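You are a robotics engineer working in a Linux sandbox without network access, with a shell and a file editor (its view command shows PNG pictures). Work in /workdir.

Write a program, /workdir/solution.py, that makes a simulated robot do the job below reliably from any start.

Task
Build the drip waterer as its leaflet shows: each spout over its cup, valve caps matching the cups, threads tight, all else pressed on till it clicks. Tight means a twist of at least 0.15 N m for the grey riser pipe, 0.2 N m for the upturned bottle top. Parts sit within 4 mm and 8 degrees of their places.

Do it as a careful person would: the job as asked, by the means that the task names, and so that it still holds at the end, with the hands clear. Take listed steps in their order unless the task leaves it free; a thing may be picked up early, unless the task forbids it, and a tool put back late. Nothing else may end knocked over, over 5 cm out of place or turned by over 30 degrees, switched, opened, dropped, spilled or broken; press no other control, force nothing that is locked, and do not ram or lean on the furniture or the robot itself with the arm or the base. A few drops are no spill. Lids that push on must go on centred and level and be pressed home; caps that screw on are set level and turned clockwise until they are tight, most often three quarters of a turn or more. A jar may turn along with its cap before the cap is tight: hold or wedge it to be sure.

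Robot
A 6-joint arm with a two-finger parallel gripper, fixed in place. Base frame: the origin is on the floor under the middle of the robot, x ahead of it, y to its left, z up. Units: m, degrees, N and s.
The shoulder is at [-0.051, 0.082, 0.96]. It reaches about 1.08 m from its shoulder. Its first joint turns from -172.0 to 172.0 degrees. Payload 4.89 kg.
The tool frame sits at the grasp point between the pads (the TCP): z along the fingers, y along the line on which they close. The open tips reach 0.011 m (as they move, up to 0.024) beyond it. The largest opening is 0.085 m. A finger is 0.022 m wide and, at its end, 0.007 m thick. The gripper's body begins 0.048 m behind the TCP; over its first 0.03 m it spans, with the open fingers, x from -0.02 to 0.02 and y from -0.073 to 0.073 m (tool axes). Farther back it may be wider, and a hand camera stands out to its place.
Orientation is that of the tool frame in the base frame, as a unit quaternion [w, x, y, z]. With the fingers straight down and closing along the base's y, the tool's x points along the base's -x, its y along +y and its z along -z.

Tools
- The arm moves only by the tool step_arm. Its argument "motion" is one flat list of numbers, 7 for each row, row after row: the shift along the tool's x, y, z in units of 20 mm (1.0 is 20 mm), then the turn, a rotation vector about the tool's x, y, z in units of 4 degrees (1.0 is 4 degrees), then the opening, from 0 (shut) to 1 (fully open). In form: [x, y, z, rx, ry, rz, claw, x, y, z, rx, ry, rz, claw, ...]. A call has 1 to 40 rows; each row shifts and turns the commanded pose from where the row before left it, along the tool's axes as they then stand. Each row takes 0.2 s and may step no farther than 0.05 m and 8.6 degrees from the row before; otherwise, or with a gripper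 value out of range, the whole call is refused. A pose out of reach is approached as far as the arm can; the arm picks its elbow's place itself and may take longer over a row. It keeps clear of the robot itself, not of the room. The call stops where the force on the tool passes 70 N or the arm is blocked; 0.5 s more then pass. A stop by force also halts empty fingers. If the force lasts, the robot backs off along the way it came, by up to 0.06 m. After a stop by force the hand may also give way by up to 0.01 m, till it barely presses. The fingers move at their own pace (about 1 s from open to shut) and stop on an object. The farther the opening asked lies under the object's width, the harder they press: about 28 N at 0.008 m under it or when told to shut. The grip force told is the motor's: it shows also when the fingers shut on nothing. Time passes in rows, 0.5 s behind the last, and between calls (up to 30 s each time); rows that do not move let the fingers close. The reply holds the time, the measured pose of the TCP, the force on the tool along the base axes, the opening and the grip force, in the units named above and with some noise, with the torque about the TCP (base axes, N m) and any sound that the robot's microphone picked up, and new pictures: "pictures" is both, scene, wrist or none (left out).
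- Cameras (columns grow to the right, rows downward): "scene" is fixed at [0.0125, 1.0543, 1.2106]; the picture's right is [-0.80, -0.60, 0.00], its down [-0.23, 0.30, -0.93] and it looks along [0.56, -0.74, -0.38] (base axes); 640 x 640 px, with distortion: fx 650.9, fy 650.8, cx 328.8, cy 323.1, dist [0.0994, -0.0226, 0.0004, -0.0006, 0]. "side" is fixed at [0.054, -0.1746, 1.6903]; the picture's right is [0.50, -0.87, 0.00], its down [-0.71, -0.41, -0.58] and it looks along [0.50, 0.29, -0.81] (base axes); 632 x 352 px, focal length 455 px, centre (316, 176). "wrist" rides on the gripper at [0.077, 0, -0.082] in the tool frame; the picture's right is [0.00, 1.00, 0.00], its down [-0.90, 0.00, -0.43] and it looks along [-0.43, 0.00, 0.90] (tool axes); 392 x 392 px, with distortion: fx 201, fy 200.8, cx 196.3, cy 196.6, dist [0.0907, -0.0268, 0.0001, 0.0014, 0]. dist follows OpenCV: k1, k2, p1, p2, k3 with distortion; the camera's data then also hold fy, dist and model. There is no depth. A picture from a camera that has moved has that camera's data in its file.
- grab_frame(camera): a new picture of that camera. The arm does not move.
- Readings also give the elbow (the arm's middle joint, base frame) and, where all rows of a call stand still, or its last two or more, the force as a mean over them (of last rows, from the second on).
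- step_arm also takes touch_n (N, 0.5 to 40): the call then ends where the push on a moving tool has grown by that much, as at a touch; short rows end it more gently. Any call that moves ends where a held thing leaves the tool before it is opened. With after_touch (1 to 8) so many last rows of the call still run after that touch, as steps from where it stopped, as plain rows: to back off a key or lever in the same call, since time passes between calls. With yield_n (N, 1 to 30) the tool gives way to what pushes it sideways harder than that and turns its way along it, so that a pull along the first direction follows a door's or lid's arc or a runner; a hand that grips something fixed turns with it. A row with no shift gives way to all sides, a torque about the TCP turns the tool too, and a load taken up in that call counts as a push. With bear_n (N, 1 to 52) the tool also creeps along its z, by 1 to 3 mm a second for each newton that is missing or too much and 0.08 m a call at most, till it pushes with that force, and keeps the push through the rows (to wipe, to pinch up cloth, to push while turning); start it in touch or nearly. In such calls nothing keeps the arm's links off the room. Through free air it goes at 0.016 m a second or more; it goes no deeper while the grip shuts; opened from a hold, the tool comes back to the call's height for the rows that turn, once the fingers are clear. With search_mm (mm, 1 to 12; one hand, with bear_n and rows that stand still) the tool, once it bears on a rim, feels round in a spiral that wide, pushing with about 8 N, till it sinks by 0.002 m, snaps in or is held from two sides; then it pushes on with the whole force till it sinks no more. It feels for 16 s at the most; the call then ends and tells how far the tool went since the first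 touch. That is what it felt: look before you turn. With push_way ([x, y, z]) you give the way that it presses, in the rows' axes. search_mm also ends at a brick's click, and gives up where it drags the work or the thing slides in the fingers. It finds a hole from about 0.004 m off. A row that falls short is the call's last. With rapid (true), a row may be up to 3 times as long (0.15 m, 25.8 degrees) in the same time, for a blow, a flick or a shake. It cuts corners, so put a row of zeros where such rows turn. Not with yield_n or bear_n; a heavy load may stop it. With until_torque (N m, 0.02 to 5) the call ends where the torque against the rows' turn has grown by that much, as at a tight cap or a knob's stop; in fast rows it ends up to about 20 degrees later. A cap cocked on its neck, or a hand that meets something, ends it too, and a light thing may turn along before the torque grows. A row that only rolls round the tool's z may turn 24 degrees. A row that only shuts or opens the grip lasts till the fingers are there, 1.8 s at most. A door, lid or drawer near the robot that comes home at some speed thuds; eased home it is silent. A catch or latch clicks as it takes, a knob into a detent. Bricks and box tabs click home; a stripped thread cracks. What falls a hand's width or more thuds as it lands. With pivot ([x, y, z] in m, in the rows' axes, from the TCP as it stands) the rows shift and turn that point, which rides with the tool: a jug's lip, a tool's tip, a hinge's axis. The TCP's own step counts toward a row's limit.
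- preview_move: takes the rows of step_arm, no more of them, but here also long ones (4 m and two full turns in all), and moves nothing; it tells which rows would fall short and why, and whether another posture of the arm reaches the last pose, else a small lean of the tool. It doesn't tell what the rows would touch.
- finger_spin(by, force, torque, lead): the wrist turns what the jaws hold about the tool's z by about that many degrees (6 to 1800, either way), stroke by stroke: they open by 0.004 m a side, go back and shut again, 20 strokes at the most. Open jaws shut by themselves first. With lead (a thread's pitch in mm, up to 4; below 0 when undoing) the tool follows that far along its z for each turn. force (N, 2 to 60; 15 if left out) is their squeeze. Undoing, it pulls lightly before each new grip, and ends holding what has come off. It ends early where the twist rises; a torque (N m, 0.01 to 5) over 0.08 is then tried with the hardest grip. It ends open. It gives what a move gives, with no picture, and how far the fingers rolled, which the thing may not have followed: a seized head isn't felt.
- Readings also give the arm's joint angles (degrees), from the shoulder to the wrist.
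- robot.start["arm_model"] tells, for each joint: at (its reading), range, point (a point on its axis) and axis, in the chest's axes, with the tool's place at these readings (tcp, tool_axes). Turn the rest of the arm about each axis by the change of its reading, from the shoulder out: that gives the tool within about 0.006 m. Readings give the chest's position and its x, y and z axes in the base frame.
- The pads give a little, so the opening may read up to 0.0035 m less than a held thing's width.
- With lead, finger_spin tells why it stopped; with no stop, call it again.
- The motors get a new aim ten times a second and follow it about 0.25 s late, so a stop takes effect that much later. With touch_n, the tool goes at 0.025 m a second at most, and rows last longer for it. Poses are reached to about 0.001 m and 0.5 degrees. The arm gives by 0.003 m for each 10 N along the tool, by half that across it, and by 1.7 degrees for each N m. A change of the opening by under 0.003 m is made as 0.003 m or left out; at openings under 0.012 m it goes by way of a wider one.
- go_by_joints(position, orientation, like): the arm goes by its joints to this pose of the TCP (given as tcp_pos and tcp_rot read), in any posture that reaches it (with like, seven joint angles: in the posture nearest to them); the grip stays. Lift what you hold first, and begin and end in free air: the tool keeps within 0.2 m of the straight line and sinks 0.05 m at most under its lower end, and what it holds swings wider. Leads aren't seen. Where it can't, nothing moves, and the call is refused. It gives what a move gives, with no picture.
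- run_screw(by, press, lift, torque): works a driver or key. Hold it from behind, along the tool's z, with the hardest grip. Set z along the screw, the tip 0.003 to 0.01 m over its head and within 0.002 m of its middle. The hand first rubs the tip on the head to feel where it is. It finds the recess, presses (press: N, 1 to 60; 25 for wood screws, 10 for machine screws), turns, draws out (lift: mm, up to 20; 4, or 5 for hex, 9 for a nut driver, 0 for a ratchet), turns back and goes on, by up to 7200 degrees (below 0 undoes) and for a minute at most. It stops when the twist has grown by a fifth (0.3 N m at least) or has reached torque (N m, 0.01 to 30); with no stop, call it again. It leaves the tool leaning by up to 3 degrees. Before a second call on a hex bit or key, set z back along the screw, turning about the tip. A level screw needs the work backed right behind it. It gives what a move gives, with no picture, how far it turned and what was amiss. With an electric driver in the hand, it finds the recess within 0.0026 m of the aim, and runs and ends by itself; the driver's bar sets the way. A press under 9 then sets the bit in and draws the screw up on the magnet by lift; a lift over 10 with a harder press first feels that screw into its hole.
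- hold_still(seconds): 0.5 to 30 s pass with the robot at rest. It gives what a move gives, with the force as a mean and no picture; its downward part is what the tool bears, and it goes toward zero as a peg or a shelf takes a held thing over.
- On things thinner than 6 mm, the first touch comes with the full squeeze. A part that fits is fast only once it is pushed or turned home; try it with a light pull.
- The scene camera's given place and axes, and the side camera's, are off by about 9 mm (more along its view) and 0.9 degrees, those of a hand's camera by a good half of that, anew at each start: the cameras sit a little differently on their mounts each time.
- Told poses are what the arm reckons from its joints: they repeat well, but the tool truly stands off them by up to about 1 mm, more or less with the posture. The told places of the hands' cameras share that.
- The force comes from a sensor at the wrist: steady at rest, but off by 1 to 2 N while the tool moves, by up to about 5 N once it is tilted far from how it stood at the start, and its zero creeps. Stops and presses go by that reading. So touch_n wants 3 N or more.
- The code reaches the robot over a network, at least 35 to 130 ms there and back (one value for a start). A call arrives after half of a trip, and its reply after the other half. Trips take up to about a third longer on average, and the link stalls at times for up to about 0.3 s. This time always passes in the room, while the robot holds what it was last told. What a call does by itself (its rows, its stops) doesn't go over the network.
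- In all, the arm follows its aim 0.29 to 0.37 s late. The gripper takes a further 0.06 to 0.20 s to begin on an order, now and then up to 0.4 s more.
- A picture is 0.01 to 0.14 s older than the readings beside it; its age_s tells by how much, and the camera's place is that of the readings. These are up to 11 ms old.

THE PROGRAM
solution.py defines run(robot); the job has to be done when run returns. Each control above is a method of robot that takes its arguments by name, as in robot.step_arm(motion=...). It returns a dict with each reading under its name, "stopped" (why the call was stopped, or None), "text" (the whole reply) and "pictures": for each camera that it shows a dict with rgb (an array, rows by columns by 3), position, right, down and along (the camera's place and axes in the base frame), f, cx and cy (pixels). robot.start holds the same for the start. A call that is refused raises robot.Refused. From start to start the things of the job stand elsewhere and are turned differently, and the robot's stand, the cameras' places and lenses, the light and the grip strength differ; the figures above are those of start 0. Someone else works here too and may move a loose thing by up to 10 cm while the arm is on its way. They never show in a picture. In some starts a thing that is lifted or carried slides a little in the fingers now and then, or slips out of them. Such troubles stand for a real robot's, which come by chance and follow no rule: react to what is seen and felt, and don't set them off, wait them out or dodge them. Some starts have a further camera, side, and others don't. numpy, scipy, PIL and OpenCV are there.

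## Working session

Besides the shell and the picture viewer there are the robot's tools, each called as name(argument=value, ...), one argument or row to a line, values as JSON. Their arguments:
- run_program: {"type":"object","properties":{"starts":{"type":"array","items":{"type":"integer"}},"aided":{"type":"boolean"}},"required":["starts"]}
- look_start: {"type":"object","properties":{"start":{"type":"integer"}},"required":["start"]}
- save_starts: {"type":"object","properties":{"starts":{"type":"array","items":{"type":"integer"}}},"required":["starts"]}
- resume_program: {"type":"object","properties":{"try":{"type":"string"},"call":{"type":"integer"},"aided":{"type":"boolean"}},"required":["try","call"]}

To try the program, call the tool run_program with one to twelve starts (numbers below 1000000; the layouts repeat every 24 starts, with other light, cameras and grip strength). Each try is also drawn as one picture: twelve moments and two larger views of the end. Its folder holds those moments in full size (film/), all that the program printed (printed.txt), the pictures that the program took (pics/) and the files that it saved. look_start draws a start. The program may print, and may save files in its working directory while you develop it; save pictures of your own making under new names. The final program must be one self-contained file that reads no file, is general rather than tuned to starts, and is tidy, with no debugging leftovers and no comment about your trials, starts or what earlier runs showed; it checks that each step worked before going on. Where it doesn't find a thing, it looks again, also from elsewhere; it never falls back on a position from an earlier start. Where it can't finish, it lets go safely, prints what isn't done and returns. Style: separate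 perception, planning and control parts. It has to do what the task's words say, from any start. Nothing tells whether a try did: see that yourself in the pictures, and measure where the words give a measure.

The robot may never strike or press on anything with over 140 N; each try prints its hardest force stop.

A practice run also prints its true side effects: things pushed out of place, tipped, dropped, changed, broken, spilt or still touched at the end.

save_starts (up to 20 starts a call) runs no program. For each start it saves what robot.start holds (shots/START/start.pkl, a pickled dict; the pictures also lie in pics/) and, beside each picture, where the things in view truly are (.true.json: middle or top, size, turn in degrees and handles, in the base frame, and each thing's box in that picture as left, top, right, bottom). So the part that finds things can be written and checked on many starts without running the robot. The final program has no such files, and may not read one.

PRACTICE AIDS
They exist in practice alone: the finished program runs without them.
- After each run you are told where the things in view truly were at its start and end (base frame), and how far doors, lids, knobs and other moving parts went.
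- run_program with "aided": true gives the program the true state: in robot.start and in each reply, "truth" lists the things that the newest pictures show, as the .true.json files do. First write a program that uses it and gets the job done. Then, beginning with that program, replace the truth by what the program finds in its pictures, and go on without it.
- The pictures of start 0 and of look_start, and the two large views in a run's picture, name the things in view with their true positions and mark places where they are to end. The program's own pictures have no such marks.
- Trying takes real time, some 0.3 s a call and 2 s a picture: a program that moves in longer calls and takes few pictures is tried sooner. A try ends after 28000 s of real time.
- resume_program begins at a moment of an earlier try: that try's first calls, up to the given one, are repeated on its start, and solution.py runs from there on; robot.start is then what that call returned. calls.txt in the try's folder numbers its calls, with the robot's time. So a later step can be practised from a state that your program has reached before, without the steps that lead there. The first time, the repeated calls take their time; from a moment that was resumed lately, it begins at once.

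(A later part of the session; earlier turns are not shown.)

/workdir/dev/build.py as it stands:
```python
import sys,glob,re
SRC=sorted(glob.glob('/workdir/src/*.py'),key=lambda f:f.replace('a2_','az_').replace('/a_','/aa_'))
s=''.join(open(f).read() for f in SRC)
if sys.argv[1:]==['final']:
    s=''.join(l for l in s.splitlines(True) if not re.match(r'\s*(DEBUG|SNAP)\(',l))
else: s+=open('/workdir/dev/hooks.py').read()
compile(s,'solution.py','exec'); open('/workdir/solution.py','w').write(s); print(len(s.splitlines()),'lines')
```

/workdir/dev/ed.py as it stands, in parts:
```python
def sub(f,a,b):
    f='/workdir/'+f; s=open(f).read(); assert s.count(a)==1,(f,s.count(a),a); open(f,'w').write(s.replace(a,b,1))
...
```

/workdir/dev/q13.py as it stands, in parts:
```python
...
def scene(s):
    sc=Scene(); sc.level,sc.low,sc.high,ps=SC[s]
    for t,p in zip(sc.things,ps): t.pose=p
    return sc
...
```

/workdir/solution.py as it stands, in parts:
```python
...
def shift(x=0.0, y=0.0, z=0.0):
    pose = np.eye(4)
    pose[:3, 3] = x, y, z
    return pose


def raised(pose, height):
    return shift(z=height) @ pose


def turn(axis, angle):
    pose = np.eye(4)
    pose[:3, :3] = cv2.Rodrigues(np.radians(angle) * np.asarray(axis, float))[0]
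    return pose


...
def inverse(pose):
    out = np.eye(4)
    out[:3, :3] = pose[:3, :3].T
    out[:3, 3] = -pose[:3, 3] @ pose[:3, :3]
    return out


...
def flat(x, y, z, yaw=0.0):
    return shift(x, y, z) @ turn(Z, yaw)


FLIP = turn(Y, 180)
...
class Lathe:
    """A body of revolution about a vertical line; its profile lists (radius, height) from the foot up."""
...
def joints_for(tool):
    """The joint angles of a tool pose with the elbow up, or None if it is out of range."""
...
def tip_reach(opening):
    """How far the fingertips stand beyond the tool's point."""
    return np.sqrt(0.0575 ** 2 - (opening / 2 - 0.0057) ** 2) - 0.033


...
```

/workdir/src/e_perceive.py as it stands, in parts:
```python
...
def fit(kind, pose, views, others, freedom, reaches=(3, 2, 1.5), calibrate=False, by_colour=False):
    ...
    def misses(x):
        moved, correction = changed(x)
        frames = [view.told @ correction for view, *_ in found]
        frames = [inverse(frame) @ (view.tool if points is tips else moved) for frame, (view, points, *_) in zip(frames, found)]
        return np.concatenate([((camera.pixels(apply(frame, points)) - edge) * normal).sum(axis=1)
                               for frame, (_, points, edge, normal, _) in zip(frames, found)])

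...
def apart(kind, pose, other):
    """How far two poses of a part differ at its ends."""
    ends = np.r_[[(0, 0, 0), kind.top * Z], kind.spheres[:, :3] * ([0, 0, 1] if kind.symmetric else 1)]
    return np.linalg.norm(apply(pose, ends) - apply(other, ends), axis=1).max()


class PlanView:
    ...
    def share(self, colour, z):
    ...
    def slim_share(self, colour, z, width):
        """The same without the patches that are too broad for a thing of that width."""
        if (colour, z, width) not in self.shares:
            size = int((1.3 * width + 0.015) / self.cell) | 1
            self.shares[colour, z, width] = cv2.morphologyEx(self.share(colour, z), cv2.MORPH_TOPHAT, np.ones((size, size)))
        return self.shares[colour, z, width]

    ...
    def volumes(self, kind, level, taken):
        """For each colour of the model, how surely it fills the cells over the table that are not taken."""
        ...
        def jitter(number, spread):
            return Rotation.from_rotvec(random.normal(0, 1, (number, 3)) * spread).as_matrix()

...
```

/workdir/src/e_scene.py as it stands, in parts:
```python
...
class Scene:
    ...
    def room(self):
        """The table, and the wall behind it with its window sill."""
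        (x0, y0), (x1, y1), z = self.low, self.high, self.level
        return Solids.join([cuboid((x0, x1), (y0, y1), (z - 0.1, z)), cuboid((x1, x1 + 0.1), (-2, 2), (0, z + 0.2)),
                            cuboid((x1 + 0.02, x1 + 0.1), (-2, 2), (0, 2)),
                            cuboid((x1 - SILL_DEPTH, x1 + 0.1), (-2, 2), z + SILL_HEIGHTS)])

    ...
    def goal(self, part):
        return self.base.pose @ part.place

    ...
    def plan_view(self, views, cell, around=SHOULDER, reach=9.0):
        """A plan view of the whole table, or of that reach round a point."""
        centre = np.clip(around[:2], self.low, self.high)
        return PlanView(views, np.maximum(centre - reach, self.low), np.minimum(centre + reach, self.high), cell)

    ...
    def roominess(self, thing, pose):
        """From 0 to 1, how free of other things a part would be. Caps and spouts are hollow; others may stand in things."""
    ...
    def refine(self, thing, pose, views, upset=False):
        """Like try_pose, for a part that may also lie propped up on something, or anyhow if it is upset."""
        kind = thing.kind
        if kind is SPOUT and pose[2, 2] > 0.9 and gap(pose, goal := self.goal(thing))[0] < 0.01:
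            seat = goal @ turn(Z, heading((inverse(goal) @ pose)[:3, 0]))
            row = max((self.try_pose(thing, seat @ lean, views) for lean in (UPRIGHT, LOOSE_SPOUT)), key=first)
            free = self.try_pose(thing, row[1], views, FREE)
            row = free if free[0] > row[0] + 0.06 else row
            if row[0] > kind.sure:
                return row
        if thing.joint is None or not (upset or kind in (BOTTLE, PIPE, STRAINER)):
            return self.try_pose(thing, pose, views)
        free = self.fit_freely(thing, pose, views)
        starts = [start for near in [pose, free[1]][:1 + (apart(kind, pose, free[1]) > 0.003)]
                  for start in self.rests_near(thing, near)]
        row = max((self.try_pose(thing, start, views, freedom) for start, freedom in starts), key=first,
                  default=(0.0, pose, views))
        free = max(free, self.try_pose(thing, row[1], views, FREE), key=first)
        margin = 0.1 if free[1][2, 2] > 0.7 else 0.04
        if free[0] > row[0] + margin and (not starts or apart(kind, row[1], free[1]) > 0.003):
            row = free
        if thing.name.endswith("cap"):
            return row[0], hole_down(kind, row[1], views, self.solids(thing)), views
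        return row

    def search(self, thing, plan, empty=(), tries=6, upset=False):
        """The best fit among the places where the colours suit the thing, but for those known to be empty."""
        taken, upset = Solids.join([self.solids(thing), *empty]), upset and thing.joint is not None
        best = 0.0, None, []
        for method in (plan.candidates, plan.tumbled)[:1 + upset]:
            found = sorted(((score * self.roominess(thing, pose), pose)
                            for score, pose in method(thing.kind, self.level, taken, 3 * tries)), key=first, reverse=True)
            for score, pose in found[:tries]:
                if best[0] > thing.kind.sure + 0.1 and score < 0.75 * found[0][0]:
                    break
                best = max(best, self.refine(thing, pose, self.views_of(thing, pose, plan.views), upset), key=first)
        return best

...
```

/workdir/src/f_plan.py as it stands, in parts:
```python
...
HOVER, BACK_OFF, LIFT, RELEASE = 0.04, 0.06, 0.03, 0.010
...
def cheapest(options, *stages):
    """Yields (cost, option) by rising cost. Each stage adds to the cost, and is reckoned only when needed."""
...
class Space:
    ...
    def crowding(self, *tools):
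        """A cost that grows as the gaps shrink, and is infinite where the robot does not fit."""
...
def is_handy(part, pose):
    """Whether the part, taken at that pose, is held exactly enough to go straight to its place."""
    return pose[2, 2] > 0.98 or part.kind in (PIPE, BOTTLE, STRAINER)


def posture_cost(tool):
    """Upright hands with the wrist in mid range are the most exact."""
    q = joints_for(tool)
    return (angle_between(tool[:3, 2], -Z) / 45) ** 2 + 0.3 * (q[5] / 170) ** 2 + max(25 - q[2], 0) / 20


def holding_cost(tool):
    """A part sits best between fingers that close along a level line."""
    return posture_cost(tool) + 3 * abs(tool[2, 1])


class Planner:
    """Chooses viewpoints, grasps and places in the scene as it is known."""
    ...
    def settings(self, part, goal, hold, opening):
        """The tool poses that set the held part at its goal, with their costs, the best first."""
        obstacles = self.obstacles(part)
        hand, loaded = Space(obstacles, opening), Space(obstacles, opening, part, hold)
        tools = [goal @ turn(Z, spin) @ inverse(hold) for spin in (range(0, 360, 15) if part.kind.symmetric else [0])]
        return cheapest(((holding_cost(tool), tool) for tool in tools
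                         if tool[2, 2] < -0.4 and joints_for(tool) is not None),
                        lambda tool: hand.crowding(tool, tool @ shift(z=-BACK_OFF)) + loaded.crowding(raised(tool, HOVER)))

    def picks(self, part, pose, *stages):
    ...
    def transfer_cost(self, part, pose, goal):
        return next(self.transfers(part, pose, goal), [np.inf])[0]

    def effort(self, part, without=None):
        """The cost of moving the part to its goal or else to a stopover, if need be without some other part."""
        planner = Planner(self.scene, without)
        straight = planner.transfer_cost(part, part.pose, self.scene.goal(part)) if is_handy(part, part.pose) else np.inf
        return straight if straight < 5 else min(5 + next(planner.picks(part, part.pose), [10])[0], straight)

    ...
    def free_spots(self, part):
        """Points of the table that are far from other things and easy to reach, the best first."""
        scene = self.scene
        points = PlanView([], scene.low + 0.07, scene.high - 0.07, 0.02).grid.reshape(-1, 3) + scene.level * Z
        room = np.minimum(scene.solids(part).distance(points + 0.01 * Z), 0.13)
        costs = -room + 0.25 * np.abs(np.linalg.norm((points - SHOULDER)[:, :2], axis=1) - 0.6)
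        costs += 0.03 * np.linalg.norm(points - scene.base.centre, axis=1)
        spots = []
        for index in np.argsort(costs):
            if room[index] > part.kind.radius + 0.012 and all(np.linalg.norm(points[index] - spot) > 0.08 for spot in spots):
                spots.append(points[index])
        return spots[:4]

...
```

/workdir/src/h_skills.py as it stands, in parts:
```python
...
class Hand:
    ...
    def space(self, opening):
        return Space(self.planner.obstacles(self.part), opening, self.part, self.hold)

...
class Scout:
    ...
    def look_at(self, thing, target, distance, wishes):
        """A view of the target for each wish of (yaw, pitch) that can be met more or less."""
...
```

```bash
cd /workdir; cat src/h_skills.py
```

```text
def probes(capture, reach=(0.006, 0.003)):
    """Offsets across and along the fingers' line whose captures cover an ellipse, the likeliest first."""
    grid = np.array([(i + j % 2 / 2, 0.866 * j) for i in range(-4, 5) for j in range(-3, 4)]) * 1.7 * capture
    spread = np.linalg.norm(grid / reach, axis=1)
    return grid[np.argsort(spread, kind="stable")][:(spread < 1).sum()]


class Hand:
    """Moves through the known scene and handles the parts, with a check on each step."""

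    def __init__(self, arm, planner):
        self.arm, self.planner, self.scene = arm, planner, planner.scene
        self.part, self.hold, self.origin, self.width = None, None, None, 0.0

    def move(self, poses, **options):
        """Follows the poses and tells whether it got to their end. A lost part is reckoned to be straight below."""
        finished = self.arm.follow(poses, **options)
        part = self.part
        if part is not None:
            part.pose = self.arm.pose @ self.hold
            if self.arm.opening < 0.5 * self.width or "left the tool" in str(self.arm.reading["stopped"]):
                part.pose = shift(*(part.centre - apply(self.origin, part.kind.centre))[:2]) @ self.origin
                self.part = None
                raise Trouble("it slipped out of the fingers")
        return finished

    def go(self, end, step=0.02):
        """A short straight move through free air."""
        if not self.move(line(self.arm.aim, end, step) + [end]):
            raise Trouble("the arm was stopped")

    def feel(self, end, force, step=0.0015):
        """A slow straight move; tells whether it ended at a touch."""
        return not self.move(line(self.arm.aim, end, step), touch_n=force)

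    def space(self, opening):
        return Space(self.planner.obstacles(self.part), opening, self.part, self.hold)

    def travel(self, end, opening=None):
        """Goes to the pose by a clear way, if there is one."""
        low = self.part is not None and all(thing.pose is not None for thing in self.scene.things)
        floor = self.scene.level + (CARRY_HEIGHT if low else TRAVEL_HEIGHT)
        for path in itertools.islice(self.space(opening or self.arm.opening).routes(self.arm.aim, end, floor), 5):
            if self.arm.reaches(path):
                self.arm.asked = opening or self.arm.asked
                if not self.move(path + [end]):
                    raise Trouble("the arm was stopped on its way")
                return True
        return False

    def reach_one_of(self, options, pose_of, tries=8):
        """Travels to the first of the options that there is a way to, and gives that option."""
        for option in itertools.islice(options, tries):
            if self.travel(*pose_of(option)):
                return option
        raise Trouble("the arm finds no way there")

    def close_on(self, part, tool, width):
        """Goes in along the fingers and shuts them on the part."""
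        self.go(tool @ shift(z=min((inverse(tool) @ self.arm.aim)[2, 3], 0)))
        blocked = self.feel(tool, 8, step=0.005)
        self.width = 0.0 if blocked else self.arm.grip(0)
        if abs(self.width - width) > 0.002 + 0.04 * width:
            part.missed.append(tool)
            raise Trouble("the fingers met something" if blocked else "the fingers did not get hold of it")
        self.part, self.hold, self.origin, part.in_vain = part, inverse(tool) @ part.pose, part.pose, 0

    def lift(self):
        """Raises the held part till it is well clear of what it stood on or in."""
        space, poses = self.space(self.width), [raised(self.arm.aim, share * LIFT) for share in (0.5, 0.67, 0.83, 1)]
        self.go(next((pose for pose in poses if space.hand_gaps(pose).min(initial=1) > 0.012), poses[-1]), step=0.01)

    def release(self, opening=None):
        self.arm.grip(opening or self.width + RELEASE)
        self.part = None

    def back_off(self):
        self.go(self.arm.aim @ shift(z=-BACK_OFF), step=0.012)

    def let_go(self):
        self.release()
        self.back_off()

    def drag(self, thing, tool, width, way):
        """Takes hold of a large thing and slides it over the table."""
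        self.close_on(thing, tool, width)
        self.part = None
        self.feel(shift(*way) @ tool, 35, step=0.003)
        thing.pose = shift(*(self.arm.pose - tool)[:2, 3]) @ thing.pose
        self.let_go()

    def down(self):
        """The way down in the tool's axes."""
        return [float(v) for v in -self.arm.aim[2, :3]]

    def touch_down(self, tool, joint):
        """Lowers the held part towards that pose till it touches, and gives the height at which it did."""
        self.go(raised(tool, self.arm.aim[2, 3] - tool[2, 3]), step=0.01)
        self.feel(raised(tool, -0.003), joint.force, step=0.001)
        DEBUG("lowered", ((self.arm.pose - tool)[:3, 3] * 1000).round(1), self.arm.reading["ft_force"])
        return self.arm.pose[2, 3] - tool[2, 3]

    def rise(self, height):
        self.go(raised(self.arm.aim, height), step=0.01)

    def lower(self, tool, joint, tries):
        """Lowers the held part onto its seat, trying round about where it meets a rim; tells whether it slid on.

        A touch beside the seat tells how far the part has slid in the fingers. It comes first at a thread, which
        takes its part in by little, and else only after a miss.
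        """
        if joint.fixing != "screw":
            if self.touch_down(tool, joint) < joint.play:
                return True
            self.rise(joint.entry + 0.002)
        sideways = unit(tool[:3, 1] * [1, 1, 0])
        slide = np.clip(self.touch_down(shift(*joint.rim * sideways) @ tool, joint) - joint.entry, -0.003, 0.02)
        if joint.fixing == "screw" or slide > 0.002:
            self.hold, tool = inverse(raised(tool, slide)) @ tool @ self.hold, raised(tool, slide)
        for across, aside in probes(joint.capture)[:tries]:
            self.rise(tool[2, 3] + joint.entry + 0.005 - self.arm.aim[2, 3])
            if self.touch_down(shift(*across * np.cross(sideways, Z) + aside * sideways) @ tool, joint) < joint.play:
                return True
        return False

    def push_home(self):
        """Pushes down ever harder until there is a click."""
        for force in (22, 40):
            if not self.arm.clicked:
                self.feel(raised(self.arm.aim, -0.008 - 0.0003 * force), force)
                DEBUG("pushed", force, self.arm.pose[:3, 3].round(4), self.arm.sounds)
        if not self.arm.clicked:
            self.move([self.arm.aim] * 8, bear_n=52, push_way=self.down())
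            DEBUG("borne", self.arm.pose[:3, 3].round(4), self.arm.sounds, self.arm.reading["ft_force"])
            self.move([self.arm.aim] * 5, bear_n=2, push_way=self.down())

    def press(self, part):
        """Presses the part home with the shut fingertips."""
        self.arm.grip(0)
        self.arm.sounds.clear()
        _, tool = self.reach_one_of(self.planner.pressings(part), lambda option: [raised(option[1], 0.012)])
        if not self.feel(raised(tool, -0.008), 5):
            raise Trouble("it is not there to be pressed")
        DEBUG("top", ((self.arm.pose - tool)[:3, 3] * 1000).round(1))
        self.push_home()
        self.go(raised(tool, 0.03), step=0.01)

    def screw(self, part, seat):
        """Turns the part clockwise, stroke by stroke, until it is tight; a cocked thread is undone and begun anew."""
        strokes, opening = self.planner.strokes(part)
        if len(strokes) < 4:
            raise Trouble("there is no room to turn it")
        self.reach_one_of([strokes[0]], lambda tool: [tool @ shift(z=-BACK_OFF), opening])
        if self.feel(strokes[0], 5, step=0.005):
            raise Trouble("the fingers met something")
        count = int(np.ceil(MOST_TURNING / STROKE_STEP / (len(strokes) - 1)))
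        tight = any(self.stroke(part, strokes, opening) for _ in range(count))
        home = part.pose[2, 3] - seat[2, 3] < 0.004
        if tight and not home:
            for _ in range(count // 3):
                self.stroke(part, strokes[::-1], opening, undoing=True)
        self.back_off()
        if not (tight and home):
            raise Trouble("its thread is cocked" if tight else "it does not get tight")

    def twist(self, part):
        """The reading of the torque about the part's axis."""
        lever = (self.arm.pose - part.pose)[:3, 3]
        return self.arm.reading["torque"][2] + np.cross(lever, self.arm.reading["ft_force"])[2]

    def stroke(self, part, tools, opening, undoing=False):
        """Grips the part at the first of the poses and turns it through them; tells whether it got tight."""
        def nearest():
            return int(np.argmin([gap(tool, self.arm.aim)[1] for tool in tools]))

        if nearest():
            self.move([*tools[nearest()::-1], tools[0]])
        unloaded, enough = self.twist(part), part.joint.torque + 0.05
        if abs(self.arm.grip(0) - part.kind.grips[0][1]) > 0.006:
            raise Trouble("the fingers did not get hold of it")
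        start, most = self.arm.pose[2, 3], -np.inf
        for limit in [0.6] if undoing else [0.08, 0.1, 0.12, 0.14]:
            if most > unloaded + enough or nearest() > len(tools) - 3:
                break
            ahead = [raised(tool, self.arm.aim[2, 3] - tool[2, 3]) for tool in tools[nearest() + 1:]]
            stopped = not self.move(ahead, bear_n=2 if undoing else 5, push_way=self.down(), until_torque=limit)
            if stopped and not undoing:
                most = self.tighten(part, unloaded, (len(tools) - 1 - nearest()) * STROKE_STEP)
        DEBUG("stroke", nearest(), "lean", round(angle_between(tools[0][:3, 2], -Z)), round((start - self.arm.pose[2, 3]) * 1000, 1), "over seat", round((part.pose - self.scene.goal(part))[2, 3] * 1000 - (start - self.arm.pose[2, 3]) * 1000, 1), round(unloaded, 2), self.arm.reading["torque"], self.arm.reading["ft_force"])
        part.pose = raised(part.pose, self.arm.pose[2, 3] - start)
        self.arm.grip(opening)
        DEBUG("twist", round(most - unloaded, 2), round(most - self.twist(part), 2))
        return most > max(unloaded, self.twist(part)) + enough

    def tighten(self, part, unloaded, room):
        """Turns on in small steps till the twist is well over the thread's need, or stays low; gives its highest."""
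        axis, aim, twists = shift(*part.pose[:3, 3]), self.arm.aim, [0.0]
        for angle in range(2, room + 1, 2):
            self.move([axis @ turn(Z, -angle) @ inverse(axis) @ aim] * 2)
            twists.append(self.twist(part) - unloaded)
            if twists[-1] > part.joint.torque + 0.09 or (len(twists) > 6 and max(twists[-4:]) < 0.085):
                break
        DEBUG("twists", np.round(twists, 2))
        return unloaded + max(twists)


class Scout:
    """Takes the camera to where it sees a thing, and keeps the scene up to date."""

    def __init__(self, hand):
        self.hand, self.arm, self.planner, self.scene = hand, hand.arm, hand.planner, hand.scene
        self.camera = Camera(self.arm.reading["pictures"]["wrist"])

    def look(self):
        return View(self.camera, self.arm.photograph(), self.arm.opening)

    def look_at(self, thing, target, distance, wishes):
        """A view of the target for each wish of (yaw, pitch) that can be met more or less."""
        views = []
        for wish in wishes:
            fresh = (tool for tool in self.planner.viewpoints(thing, target, distance, *wish)
                     if all(gap(tool, view.tool)[1] > 25 for view in views))
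            if any(self.hand.travel(tool) for tool in itertools.islice(fresh, 8)):
                views.append(self.look())
        return views

    def look_from(self, tools):
        """Views from poses high over everything."""
        views = []
        for tool in tools:
            path = swing(self.arm.aim, tool)
            if path is not None and self.arm.reaches(path):
                self.hand.move(path + [tool])
                views.append(self.look())
        return views

    def sweep(self, height, across=(0.3, 0.6)):
        """Views of the whole table, in rows along it."""
        (x0, y0), (x1, y1) = self.scene.low, self.scene.high
        views, space = [], self.hand.space(MAX_OPENING)
        for share in across:
            row = np.linspace(y0 + 0.12, y1 - 0.12, int((y1 - y0) / 0.7 / height))
            for y in row if self.arm.aim[1, 3] < row.mean() else row[::-1]:
                tools = (flat(*(1 - pull) * np.array([x0 + share * (x1 - x0), y]), self.scene.level + height + rise)
                         @ FLIP @ turn(Y, -3) for rise in (0, 0.14) for pull in (0, 0.08, 0.16))
                if any(space.gaps(tool).min() > 0.02 and self.hand.travel(tool) for tool in tools):
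                    views.append(self.look())
        return views

    def find_table(self):
        self.arm.grip(MAX_OPENING)
        height = max(self.arm.aim[2, 3], SHOULDER[2] + 0.12)
        self.hand.go(raised(self.arm.aim, height - self.arm.aim[2, 3]))
        for bearings in ((60, 30, 0, -30), (-60, -15, 15, 45, 90)):
            views = self.look_from(flat(*SHOULDER[:2], height, bearing) @ shift(0.46) @ FLIP @ turn(Y, 5)
                                   for bearing in bearings)
            if self.scene.find_table(views, np.arange(0.4, SHOULDER[2], 0.02)):
                return views
        raise Trouble("the table is not to be seen")

    def survey(self):
        """Finds the table and all things on it, and calibrates the camera's mount on the base."""
        scene, base = self.scene, self.scene.base
        views = self.find_table()
        for across in ((0.3, 0.6), (0.45, 0.8)):
            views += self.sweep(0.34, across)
            if scene.find_base(views):
                break
        else:
            raise Trouble("the base is not to be seen")
        scene.settle(scene.leaflet, scene.search(scene.leaflet, scene.plan_view(views, 0.006)))
        views += self.look_at(base, base.centre, 0.31, ((-110, 0), (-55, -15), (0, -30), (0, 15), (55, -15), (110, 0)))
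        if not scene.calibrate(views):
            raise Trouble("the pictures of the base do not agree")
        scene.find_things(views)
        for thing in scene.things:
            if thing.quality < thing.kind.sure and not scene.is_on_rack(thing):
                with contextlib.suppress(Trouble):
                    self.locate(thing)

    def inspect(self, thing, pose, upset=False):
        """Looks closely at where the thing is thought to be, and gives the best fit thereabouts with its views."""
        centre, distance = apply(pose, thing.kind.centre), max(0.22, 0.1 + thing.kind.radius)
        views = self.look_at(thing, centre, distance, ((-70, -15), (70, -15), (0, 0)))
        row = self.scene.refine(thing, pose, views, upset)
        DEBUG("confirm", thing.name, round(row[0], 2), "moved", (row[1][:3, 3] - pose[:3, 3]).round(4), ERR(thing, row[1]))
        return row

    def search_plans(self, thing, views):
        """Maps to search in: round where the thing last was, then of the whole table, from new views as needed."""
        cell = 0.006 if thing.kind.radius > 0.1 else 0.003
        if thing.pose is not None:
            around = thing.centre
            yield self.scene.plan_view(views, cell, around, 0.15)
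            yield self.scene.plan_view(self.look_at(thing, around, 0.36, ((0, 0), (-100, 0), (100, 0))), cell, around, 0.3)
        yield self.scene.plan_view(self.sweep(0.34), cell)
        yield self.scene.plan_view(self.sweep(0.2, (0.25, 0.55, 0.8)), cell)

    def sightings(self, thing):
        """Close looks at the places where the thing may be: first where it was, then wherever the pictures suggest."""
        scene, views, empty = self.scene, [], []
        if thing.pose is not None:
            row = self.inspect(thing, thing.pose, thing.upset)
            views = row[2]
            yield row
        if scene.is_on_rack(thing):
            before = thing.pose
            with contextlib.suppress(Trouble):
                self.locate(scene.rack)
            if apart(SPOUT, before, thing.pose) > 0.002:
                yield self.inspect(thing, thing.pose, thing.upset)
        for plan in self.search_plans(thing, views):
            for _ in range(2):
                quality, pose, _ = scene.search(thing, plan, empty, upset=True)
                DEBUG("searched for", thing.name, round(quality, 2), None if pose is None else pose[:3, 2:].T.round(3).tolist())
                if quality < 0.2:
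                    break
                row = self.inspect(thing, pose, upset=True)
                yield row
                nearby = scene.plan_view(row[2], plan.cell, apply(pose, thing.kind.centre), thing.kind.radius + 0.04)
                yield scene.search(thing, nearby, upset=True)
                empty.append(thing.kind.solids.moved(pose).grown(0.01))

    def locate(self, thing):
        """Finds the thing; where no sighting is sure, the best one has to do."""
        rows = []
        for row in self.sightings(thing):
            if self.scene.settle(thing, row, thing.kind.sure):
                return
            rows.append(row)
        if not rows or not self.scene.settle(thing, max(rows, key=first), 0.3):
            thing.pose = thing.pose if thing is self.scene.base else None
            raise Trouble("it is not to be found")

    def look_elsewhere(self, part):
        """Searches the rest of the table for a part that can't be got hold of, for it may have been mistaken."""
        plan = self.scene.plan_view(self.sweep(0.34), 0.003)
        quality, pose, _ = self.scene.search(part, plan, [part.solids.grown(0.03)], upset=True)
        DEBUG("elsewhere", part.name, round(quality, 2), ERR(part, pose))
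        if quality > 0.3:
            self.scene.settle(part, self.inspect(part, pose, upset=True), part.kind.sure)

    def still_there(self, thing, view):
        """The thing's pose as this view has it, or None if it is no longer where it was."""
        pose = self.scene.checked(thing, view)
        DEBUG("check", thing.name, None if pose is None else ((pose - thing.pose)[:3, 3] * 1000).round(1), ERR(thing, pose))
        return pose

    def notices_slide(self, view):
        """Whether the view shows that a held spout has moved in the fingers; the hold is then put right."""
        hand = self.hand
        watched = hand.part.kind is SPOUT and faces_camera(hand.hold)
        pose = slid_spout(view.tool @ hand.hold, view) if watched else None
        if pose is not None:
            hand.part.pose, hand.hold = pose, inverse(view.tool) @ pose
        return pose is not None

    def sees_in_place(self, part):
        """Whether the part shows at its place, from here or else from close by. A cup's handle needs the latter."""
        if not part.name.endswith("cup") and self.still_there(part, self.look()) is not None:
            return True
        return self.confirms(part, self.inspect(part, part.pose))

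    def confirms(self, part, row):
        return row[0] > 0.25 and self.scene.is_seated(part, row[1])

    def review(self):
        """Looks the waterer over, and unmarks the parts that show to be out of their places."""
        scene, base = self.scene, self.scene.base
        views = self.look_at(base, base.centre + 0.05 * Z, 0.32, ((-90, -15), (0, -15), (90, -15)))
        scene.settle(base, scene.refine(base, base.pose, views))
        covered = [part.beneath for part in scene.parts if part.fixed]
        for part in scene.parts:
            near = scene.views_of(part, part.pose, views) if part.fixed and part not in covered else []
            if near and not self.confirms(part, scene.try_pose(part, part.pose, near)):
                DEBUG("doubt", part.name, round(scene.try_pose(part, part.pose, near)[0], 2))
                part.fixed = self.confirms(part, self.inspect(part, part.pose))
```

```bash
cd /workdir; cat src/i_job.py
```

```text
# ======================================================================================
# The job
# ======================================================================================

ROUNDS, ATTEMPTS, MOST_TIME = 2, 5, 12000
MOST_DRAG = 0.043


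class Job:
    """Puts the parts on the base, one by one in the leaflet's order."""

    def __init__(self, robot):
        self.scene, self.arm = Scene(), Arm(robot)
        self.planner = Planner(self.scene)
        self.hand = Hand(self.arm, self.planner)
        self.scout = Scout(self.hand)
        self.doubted = np.eye(4)

    def make_room(self, origin):
        """Draws the base out from under the window sill if the riser is cramped there, but not far from where it was."""
        base = self.scene.base
        way = np.array([origin[0] - MOST_DRAG - base.centre[0], 0, 0])
        if self.scene.sill_gap < 0.07 and way[0] < -0.005:
            _, (tool, grasp) = self.hand.reach_one_of(
                self.planner.base_grips(), lambda option: [option[1][0] @ shift(z=-BACK_OFF), option[1][1].opening])
            seen = self.scout.still_there(base, self.scout.look()) is not None
            if seen:
                self.hand.drag(base, tool, grasp.width, way)
            self.scout.locate(base)
            DEBUG("dragged", base.centre - origin, self.scene.sill_gap, ERR(base, base.pose))
            if not seen or base.centre[0] > origin[0] - MOST_DRAG + 0.01:
                raise Trouble("the base is still under the sill")

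    def take(self, part, goal):
        """Takes hold of the part with a grasp that suits the goal. A last glance may call that off, once per place."""
        _, grasp = self.hand.reach_one_of(
            self.planner.transfers(part, part.pose, goal),
            lambda option: [part.pose @ option[1].tool @ shift(z=-BACK_OFF), option[1].opening])
        DEBUG("grasp", grasp.key, grasp.bearing)
        pose = self.scout.still_there(part, self.scout.look())
        if pose is not None:
            part.pose = pose
        elif apart(part.kind, part.pose, self.doubted) > 0.003:
            self.doubted = part.pose
            raise Trouble("it is no longer where it was")
        self.hand.close_on(part, part.pose @ grasp.tool, grasp.width)
        SNAP(self.scout)
        part.clicked = False
        self.arm.sounds.clear()

    def set_down(self, part, goal, joint):
        """Brings the held part to a pose on the table, or on the base wherever that now is, and lowers it there."""
        hand, base = self.hand, self.scene.base
        place, height = inverse(base.pose) @ goal, joint.entry + 0.014

        def hover():
            settings = self.planner.settings(part, base.pose @ place, hand.hold, hand.width + RELEASE)
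            return hand.reach_one_of(settings, lambda option: [raised(option[1], height)])[1]

        for tries in (7, 14, 21):
            tool = hover()
            if joint is not ON_TABLE:
                view = self.scout.look()
                seen = self.scout.still_there(base, view)
                if seen is None and tries == 7:
                    self.scout.locate(base)
                    continue
                if self.scout.notices_slide(view):
                    tool = hover()
                tool = tool if seen is None else seen @ inverse(base.pose) @ tool
            if hand.lower(tool, joint, tries):
                return
            hand.rise(height)
        raise Trouble("it does not slide onto its seat")

    def carry(self, part, goal, joint):
        """Picks the part up and leaves it at the goal; a spout that is seen to be held true is pushed home at once."""
        self.take(part, goal)
        self.hand.lift()
        self.set_down(part, goal, joint)
        if joint is part.joint and part.beneath and "thud" in self.arm.sounds:
            raise Trouble("something fell from under it")
        if joint is part.joint and joint.fixing == "push" and faces_camera(self.hand.hold):
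            self.hand.push_home()
        self.hand.let_go()
        part.clicked = self.arm.clicked and joint is not ON_TABLE

    def restand(self, part):
        """Moves the part to where it can be taken anew for its goal."""
        pose, joint = next(self.planner.stopovers(part), (None, None))
        if pose is None:
            raise Trouble("there is no way to take it")
        DEBUG("stopover", part.name, pose[:3, 2:].T.round(3).tolist())
        self.carry(part, pose, joint)
        self.scout.locate(part)

    def seat(self, part):
        """Gets the part onto its seat, by way of stopovers if it can't go straight there."""
        for other in self.planner.in_the_way(part):
            self.scout.locate(other)
            if next(self.planner.stopovers(other), None):
                self.restand(other)
        for _ in range(5):
            goal = self.scene.goal(part)
            if is_handy(part, part.pose) and self.planner.transfer_cost(part, part.pose, goal) < np.inf:
                return self.carry(part, goal, part.joint)
            self.restand(part)
            if self.scene.is_seated(part, part.pose):
                return
        raise Trouble("it can't be stood up")

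    def push_on(self, part):
        """Takes a spout anew on its stem and turns it true before pushing it home, for it sticks as it clicks."""
        self.scout.locate(part)
        if not self.scene.is_seated(part, part.pose):
            raise Trouble("it does not stand on its stem")
        goal = raised(self.scene.goal(part), LOOSE_SPOUT[2, 3])
        self.take(part, goal)
        self.hand.go(goal @ inverse(self.hand.hold), step=0.004)
        self.hand.push_home()
        self.hand.let_go()

    def choose_spout(self, part):
        """The spouts are all alike, so this one trades places with the loose one that should go next."""
        loose = [other for other in self.scene.parts if other.kind is SPOUT and not other.fixed and not other.clicked]
        if part in loose:
            part.trade_with(min(loose, key=lambda other: self.planner.spout_rank(other, self.scene.goal(part))))

    def make_sure_of(self, part):
        """Puts a part in anew if a mishap has thrown it out of its place."""
        if not self.scout.confirms(part, self.scout.inspect(part, part.pose)):
            part.fixed = False
            self.install(part)

    def install(self, part):
        hand, fixing = self.hand, part.joint.fixing
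        self.choose_spout(part)
        self.scout.locate(part)
        if part.in_vain % 3 == 2 and not self.scene.is_seated(part, part.pose):
            self.scout.look_elsewhere(part)
        if not self.scene.is_seated(part, part.pose):
            if part.beneath and part.failures:
                self.make_sure_of(part.beneath)
            self.seat(part)
        if fixing in ("press", "push") and not part.clicked:
            (hand.press if fixing == "press" else self.push_on)(part)
            part.clicked = self.arm.clicked
            if not part.clicked:
                raise Trouble("it does not click")
        if fixing == "screw":
            hand.screw(part, self.scene.goal(part))
        part.pose = self.scene.goal(part)
        if not self.scout.sees_in_place(part):
            raise Trouble("it is not to be seen in its place")
        part.fixed = True

    def put_aside(self, part):
        """Lowers the held part onto a free spot of the table, or else onto whatever is beneath it."""
        hand = self.hand
        with contextlib.suppress(Trouble):
            hand.lift()
            for pose in self.planner.resting_places(part):
                if next(self.planner.settings(part, pose, hand.hold, hand.width + RELEASE), None):
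                    return self.set_down(part, pose, ON_TABLE)
        if hand.part is not None:
            hand.feel(raised(self.arm.aim, self.scene.level - part.centre[2]), ON_TABLE.force, step=0.004)

    def recover(self):
        """Frees the hand and draws it back."""
            if self.hand.part is not None:
                self.put_aside(self.hand.part)
            if self.arm.asked == 0 and self.arm.opening > 0.002:
                self.hand.release(self.arm.opening + RELEASE)
            self.hand.back_off()

    def attempt(self, name, step, part=None):
        """Tries a step till it works, a few times at most; tells whether it did."""
        for _ in range(ATTEMPTS):
            if self.arm.reading["time_s"] > MOST_TIME:
                break
            try:
                DEBUG("=====", name)
                step()
                return True
            except Exception as trouble:
                DEBUG(traceback.format_exc()) if not isinstance(trouble, Trouble) else None
                print(f"{name}: {trouble}")
                if part is not None:
                    part.failures, part.in_vain = part.failures + 1, part.in_vain + 1
                self.recover()
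        return False

    def run(self):
        parts = self.scene.parts
        if self.attempt("survey", self.scout.survey):
            self.attempt("making room", functools.partial(self.make_room, self.scene.base.centre))
            for _ in range(ROUNDS):
                for part in parts:
                    if not part.fixed and (part.beneath is None or part.beneath.fixed):
                        self.attempt(part.name, functools.partial(self.install, part), part)
                self.attempt("review", self.scout.review)
                if all(part.fixed for part in parts):
                    return print("The waterer is built.")
        print("Not done: " + ", ".join(part.name for part in parts if not part.fixed))


def run(robot):
    Job(robot).run()
```

```bash
cd /workdir; cat dev/ed.py; python dev/build.py final; awk 'length>120 {print FILENAME": "FNR": "$0}' solution.py; python -m pyflakes solution.py 2>&1 | head; python dev/build.py
```

```text
def sub(f,a,b):
    f='/workdir/'+f; s=open(f).read(); assert s.count(a)==1,(f,s.count(a),a); open(f,'w').write(s.replace(a,b,1))
def cut(f,a,b,new):
    """replace from the start of a up to the start of b (None: the end)"""
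    f='/workdir/'+f; s=open(f).read(); i=s.index(a); j=len(s) if b is None else s.index(b,i+1); open(f,'w').write(s[:i]+new+s[j:])
2345 lines
solution.py: 417:                  Lathe("orange", [(0.0075, 0.025), (0.0083, 0.027), (0.0083, 0.0365), (0.0075, 0.0392), (0.006, 0.041)])],
solution.py: 825:         frames = [inverse(frame) @ (view.tool if points is tips else moved) for frame, (view, points, *_) in zip(frames, found)]
solution.py: 909:             self.shares[colour, z, width] = cv2.morphologyEx(self.share(colour, z), cv2.MORPH_TOPHAT, np.ones((size, size)))
solution.py: 970:             values = volumes[(colours, *within.transpose(2, 0, 1))] * (cells == within).all(axis=2) - (cells[..., 2] < 0)
solution.py: 980:         turns = jitter(number, 9 * Z) @ jitter(number, random.choice([0.1, 0.1, 2], (number, 1))) @ random.choice(rests, number)
solution.py: 1147:         """From 0 to 1, how free of other things a part would be. Caps and spouts are hollow; others may stand in things."""
solution.py: 1243:                             for score, pose in method(thing.kind, self.level, taken, 3 * tries)), key=first, reverse=True)
solution.py: 1485:         self.tool = flat(0, 0, height, bearing) @ shift(aside) @ FLIP @ turn(Y, lean) @ shift(z=depth - tip_reach(width))
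solution.py: 1540:         for (cost, grip, bite), side, lean, sign, play in itertools.product(holds, sides, leans, (1, -1), (0.008, 0.004)):
solution.py: 1554:                         lambda tool: hand.crowding(tool, tool @ shift(z=-BACK_OFF)) + loaded.crowding(raised(tool, HOVER)))
solution.py: 1591:         straight = planner.transfer_cost(part, part.pose, self.scene.goal(part)) if is_handy(part, part.pose) else np.inf
solution.py: 1615:             if room[index] > part.kind.radius + 0.012 and all(np.linalg.norm(points[index] - spot) > 0.08 for spot in spots):
solution.py: 1658:         return cheapest(((posture_cost(tool) + 20 * (1 + tool[2, 2]), tool) for tool in tools if joints_for(tool) is not None),
solution.py: 2061:             yield self.scene.plan_view(self.look_at(thing, around, 0.36, ((0, 0), (-100, 0), (100, 0))), cell, around, 0.3)
solution.py: 2161:         """Draws the base out from under the window sill if the riser is cramped there, but not far from where it was."""
python3.13: No module named pyflakes
2419 lines
```

```bash
cd /workdir; python - <<'EOF'
exec(open('dev/ed.py').read())
sub('src/b_models.py','''                 Lathe("orange", [(0.0075, 0.025), (0.0083, 0.027), (0.0083, 0.0365), (0.0075, 0.0392), (0.006, 0.041)])],
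''','''                 Lathe("orange", [(0.0075, 0.025), (0.0083, 0.027), (0.0083, 0.0365), (0.0075, 0.0392),
                                  (0.006, 0.041)])],
''')
sub('src/e_perceive.py','''        frames = [view.told @ correction for view, *_ in found]
        frames = [inverse(frame) @ (view.tool if points is tips else moved) for frame, (view, points, *_) in zip(frames, found)]
''','''        frames = [inverse(view.told @ correction) @ (view.tool if points is tips else moved)
                  for view, points, *_ in found]
''')
sub('src/e_perceive.py','''            size = int((1.3 * width + 0.015) / self.cell) | 1
            self.shares[colour, z, width] = cv2.morphologyEx(self.share(colour, z), cv2.MORPH_TOPHAT, np.ones((size, size)))
''','''            square = np.ones([int((1.3 * width + 0.015) / self.cell) | 1] * 2)
            self.shares[colour, z, width] = cv2.morphologyEx(self.share(colour, z), cv2.MORPH_TOPHAT, square)
''')
sub('src/e_perceive.py','''            values = volumes[(colours, *within.transpose(2, 0, 1))] * (cells == within).all(axis=2) - (cells[..., 2] < 0)
            return values @ weights / weights.sum()
''','''            values = volumes[(colours, *within.transpose(2, 0, 1))] * (cells == within).all(axis=2)
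            return (values - (cells[..., 2] < 0)) @ weights / weights.sum()
''')
sub('src/e_perceive.py','''        turns = jitter(number, 9 * Z) @ jitter(number, random.choice([0.1, 0.1, 2], (number, 1))) @ random.choice(rests, number)
''','''        yaws, tilts = jitter(number, 9 * Z), jitter(number, random.choice([0.1, 0.1, 2], (number, 1)))
        turns = yaws @ tilts @ random.choice(rests, number)
''')
sub('src/e_scene.py','''"""From 0 to 1, how free of other things a part would be. Caps and spouts are hollow; others may stand in things."""''',
 '''"""From 0 to 1, how free of other things the part would be, but for what may slide on or into them."""''')
sub('src/e_scene.py','''            found = sorted(((score * self.roominess(thing, pose), pose)
                            for score, pose in method(thing.kind, self.level, taken, 3 * tries)), key=first, reverse=True)
''','''            found = [(score * self.roominess(thing, pose), pose)
                     for score, pose in method(thing.kind, self.level, taken, 3 * tries)]
            found.sort(key=first, reverse=True)
''')
sub('src/f_plan.py','''        self.tool = flat(0, 0, height, bearing) @ shift(aside) @ FLIP @ turn(Y, lean) @ shift(z=depth - tip_reach(width))
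''','''        pads = flat(0, 0, height, bearing) @ shift(aside) @ FLIP @ turn(Y, lean)
        self.tool = pads @ shift(z=depth - tip_reach(width))
''')
sub('src/f_plan.py','''        for (cost, grip, bite), side, lean, sign, play in itertools.product(holds, sides, leans, (1, -1), (0.008, 0.004)):
''','''        options = itertools.product(holds, sides, leans, (1, -1), (0.008, 0.004))
        for (cost, grip, bite), side, lean, sign, play in options:
''')
sub('src/f_plan.py','''        return cheapest(((holding_cost(tool), tool) for tool in tools
                         if tool[2, 2] < -0.4 and joints_for(tool) is not None),
                        lambda tool: hand.crowding(tool, tool @ shift(z=-BACK_OFF)) + loaded.crowding(raised(tool, HOVER)))
''','''        options = [(holding_cost(tool), tool) for tool in tools if tool[2, 2] < -0.4 and joints_for(tool) is not None]
        return cheapest(options, lambda tool: hand.crowding(tool, tool @ shift(z=-BACK_OFF))
                        + loaded.crowding(raised(tool, HOVER)))
''')
sub('src/f_plan.py','''        planner = Planner(self.scene, without)
        straight = planner.transfer_cost(part, part.pose, self.scene.goal(part)) if is_handy(part, part.pose) else np.inf
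''','''        planner, goal = Planner(self.scene, without), self.scene.goal(part)
        straight = planner.transfer_cost(part, part.pose, goal) if is_handy(part, part.pose) else np.inf
''')
sub('src/f_plan.py','''        for index in np.argsort(costs):
            if room[index] > part.kind.radius + 0.012 and all(np.linalg.norm(points[index] - spot) > 0.08 for spot in spots):
                spots.append(points[index])
''','''        for i in np.argsort(costs):
            if room[i] > part.kind.radius + 0.012 and all(np.linalg.norm(points[i] - spot) > 0.08 for spot in spots):
                spots.append(points[i])
''')
sub('src/f_plan.py','''        return cheapest(((posture_cost(tool) + 20 * (1 + tool[2, 2]), tool) for tool in tools if joints_for(tool) is not None),
                        lambda tool: space.crowding(tool, raised(tool, 0.02)))
''','''        options = [(posture_cost(tool) + 20 * (1 + tool[2, 2]), tool) for tool in tools if joints_for(tool) is not None]
        return cheapest(options, lambda tool: space.crowding(tool, raised(tool, 0.02)))
''')
sub('src/h_skills.py','''            yield self.scene.plan_view(self.look_at(thing, around, 0.36, ((0, 0), (-100, 0), (100, 0))), cell, around, 0.3)
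''','''            wider = self.look_at(thing, around, 0.36, ((0, 0), (-100, 0), (100, 0)))
            yield self.scene.plan_view(wider, cell, around, 0.3)
''')
sub('src/i_job.py','''"""Draws the base out from under the window sill if the riser is cramped there, but not far from where it was."""''',
 '''"""Draws the base a little way out from under the window sill if the riser is cramped there."""''')
sub('src/e_scene.py','''        if free[0] > row[0] + margin and (not starts or apart(kind, row[1], free[1]) > 0.003):
            row = free
''','''        stands = free[1][2, 2] > 0.99 and abs(free[1][2, 3] - self.level) < 0.004
        if free[0] > row[0] + margin and (not starts or not stands and apart(kind, row[1], free[1]) > 0.003):
            row = free
''')
EOF
python dev/build.py final; awk 'length>120 {print FILENAME": "FNR": "$0}' solution.py; python dev/build.py; bash dev/r1.sh 031 155 170 | head -50; cat dev/m.py
```

```text
2352 lines
2426 lines
## 031_start155
white cup   300s #190 TEXT stopped in row 11: the held thing left the tool; the commanded pose is now the measured one
white cup white cup: it slipped out of the fingers
white cup   319s #201 confirm white cup 0.18 moved [ 0.0042 -0.0061  0.    ] ERR [-20.6 -35.7   0.1] tilt 0/0 yaw 101.5
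white cup   335s #210 confirm white cup 0.72 moved [ 0.0009 -0.0002 -0.0004] ERR [ 0.7 -1.2 -0.4] tilt 4/0 yaw 2.7
white cup   339s #213 check white cup [0. 0. 0.] ERR [ 0.7 -1.2 -0.4] tilt 4/0 yaw 2.7
white cup white cup: it does not slide onto its seat
white cup   602s #361 confirm white cup 0.0 moved [ 0.0009 -0.0018 -0.0012] ERR [101.8 -19.1  15.1] tilt 0/90 yaw 156.2
white cup   664s #394 confirm white cup 0.65 moved [ 0.0022 -0.0013 -0.0004] ERR [-0.4 -0.5 -0.2] tilt 4/0 yaw 3.3
white cup   668s #397 check white cup [0. 0. 0.] ERR [-0.4 -0.5 -0.2] tilt 4/0 yaw 3.3
red valve   762s #448 pushed 40 [0.6678 0.2896 0.809 ] ['snap']
yellow cu   1032s #601 pushed 40 [0.6342 0.2169 0.8149] ['snap']
blue cup'   1051s #613 confirm blue cup's spout 0.69 moved [ 0.0008 -0.0005  0.    ] ERR [ 0.4 -2.3  0.1] tilt 0/1 yaw 0.7
blue cup'   1056s #616 check blue cup's spout [0. 0. 0.] ERR [ 0.4 -2.3  0.1] tilt 0/1 yaw 0.7
strainer    1385s #773 TEXT stopped in row 20: the held thing left the tool; the commanded pose is now the measured one
strainer  strainer: it slipped out of the fingers
strainer    1404s #783 confirm strainer 0.15 moved [-0.0273 -0.0304  0.024 ] ERR [ 33.  -50.   18.6] tilt 83/83
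import sys,pickle,glob,time; sys.path.insert(0,'/workdir'); sys.path.insert(0,'/workdir/dev')
SRC=sorted(glob.glob('/workdir/src/*.py'),key=lambda f:f.replace('a2_','az_').replace('/a_','/aa_'))
exec(compile(''.join(open(f).read() for f in SRC),'all','exec'))
np.set_printoptions(precision=4,suppress=True,linewidth=200)
LOGS={int(f.split('start')[1].split('/')[0]):f for f in glob.glob('/workdir/runs/01[67]_start*/log.pkl')}
def load(f):
    L=pickle.load(open(LOGS.get(f,f),'rb')); cam=Camera(L[0][2]); V=[]; T={}
    for tag,d,p,t in L:
        v=View(cam,p,d['opening']); v.tag=tag; v.truth=t; V.append(v)
        for x in t or []: T[(x['name'],tuple(x['centre']))]=x
    return cam,V,list(T.values())
def tile(ims,cols,f='v/a.png'):
    h=max(i.shape[0] for i in ims); w=max(i.shape[1] for i in ims)
    M=np.zeros(((len(ims)+cols-1)//cols*h,cols*w,3),np.uint8)
    for k,i in enumerate(ims): M[k//cols*h:k//cols*h+i.shape[0],k%cols*w:k%cols*w+i.shape[1]]=i
    cv2.imwrite('/workdir/'+f,M)
def draw(v,P,scale=3,crop=None,at=None):
    im=cv2.resize(v.rgb[...,::-1],None,fx=scale,fy=scale,interpolation=cv2.INTER_CUBIC)
    uv=v.project(P) if len(P) else np.zeros((0,2))
    for u in (uv+0.5)*scale-0.5:
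        if abs(u).max()<5000: cv2.circle(im,(int(round(u[0])),int(round(u[1]))),1,(255,0,255),-1)
    if crop:
        m=(((np.median(uv,0) if at is None else v.project(np.array([at]))[0])+.5)*scale).astype(int); im=cv2.copyMakeBorder(im,crop,crop,crop,crop,0); m=np.clip(m,0,int(392*scale)); im=im[m[1]:m[1]+2*crop,m[0]:m[0]+2*crop]
    return im
def true_pose(t):
    n=t['name']; c=np.array(t['centre'])
    if 'cup' in n: return flat(c[0],c[1],0.72,t['yaw'])@shift(-0.009)
    if 'spout' in n: return flat(c[0],c[1],0.732,t['yaw']-90)@shift(-0.0285)
    if t['tilt']>4: 
        P=turn(Z,t['yaw'])@turn(Y,t['tilt']); return shift(*c)@P@shift(0,0,-(0.055 if 'pipe' in n else 0.0205))
    return flat(c[0],c[1],t['foot_top_z'][0],t['yaw'])
def DEBUG(*a):
    if VERB: print('   ',*a)
VERB=False; STATE={}
def truth_for(th,T):
    key={'riser pipe':'pipe','base':'base','strainer':'strainer','drain cap':'drain'}.get(th.name)
    if th.name.endswith('cup'): key=th.name.split()[0]+' succ'
    if 'valve' in th.name: key=th.name
    if 'spout' in th.name and 'rack' not in th.name: key='spout'
    c=[t for t in T if key and key in t['name']]
    if not c or th.pose is None: return None
    return min((true_pose(t) for t in c),key=lambda P:np.linalg.norm(P[:3,3]-th.pose[:3,3]))
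def err(th,T):
    P=truth_for(th,T)
    if P is None: return ''
    return ' err %s tilt %.1f yaw %.1f'%(np.round((th.centre-apply(P,th.kind.centre))*1000,1),angle_between(P[:3,2],th.pose[:3,2]),0 if th.kind.symmetric else wrap(heading(th.pose[:3,0])-heading(P[:3,0])))
def overlay(sc,v,scale=2):
    P=[apply(t.pose,outline(t.kind,t.pose,v,sc.solids(t))[0]) for t in sc.things if t.pose is not None]
    im=cv2.resize(v.rgb[...,::-1],None,fx=scale,fy=scale,interpolation=cv2.INTER_CUBIC)
    for u in np.round((v.project(np.concatenate(P))+0.5)*scale-0.5).astype(int):
        if 0<=u.min() and u.max()<392*scale: im[u[1],u[0]]=(255,0,255)
    return im
def loadrun(n,start=None):
    f=glob.glob('/workdir/runs/%03d_start%s/log.pkl'%(n,'*' if start is None else start))[0]
    L=pickle.load(open(f,'rb')); cam=Camera(L[0]['picture'])
    for e in L: e['view']=View(cam,e['picture'],e['opening'])
    cam.correction=L[-1]['correction']
    return cam,L
def scene_of(e):
    sc=Scene(); sc.level,sc.low,sc.high=e['table']
    for t,p in zip(sc.things,e['poses']): t.pose=p
    return sc
def named(sc,n): return [t for t in sc.things if t.name==n][0]
def ERR(*a): return ''
```

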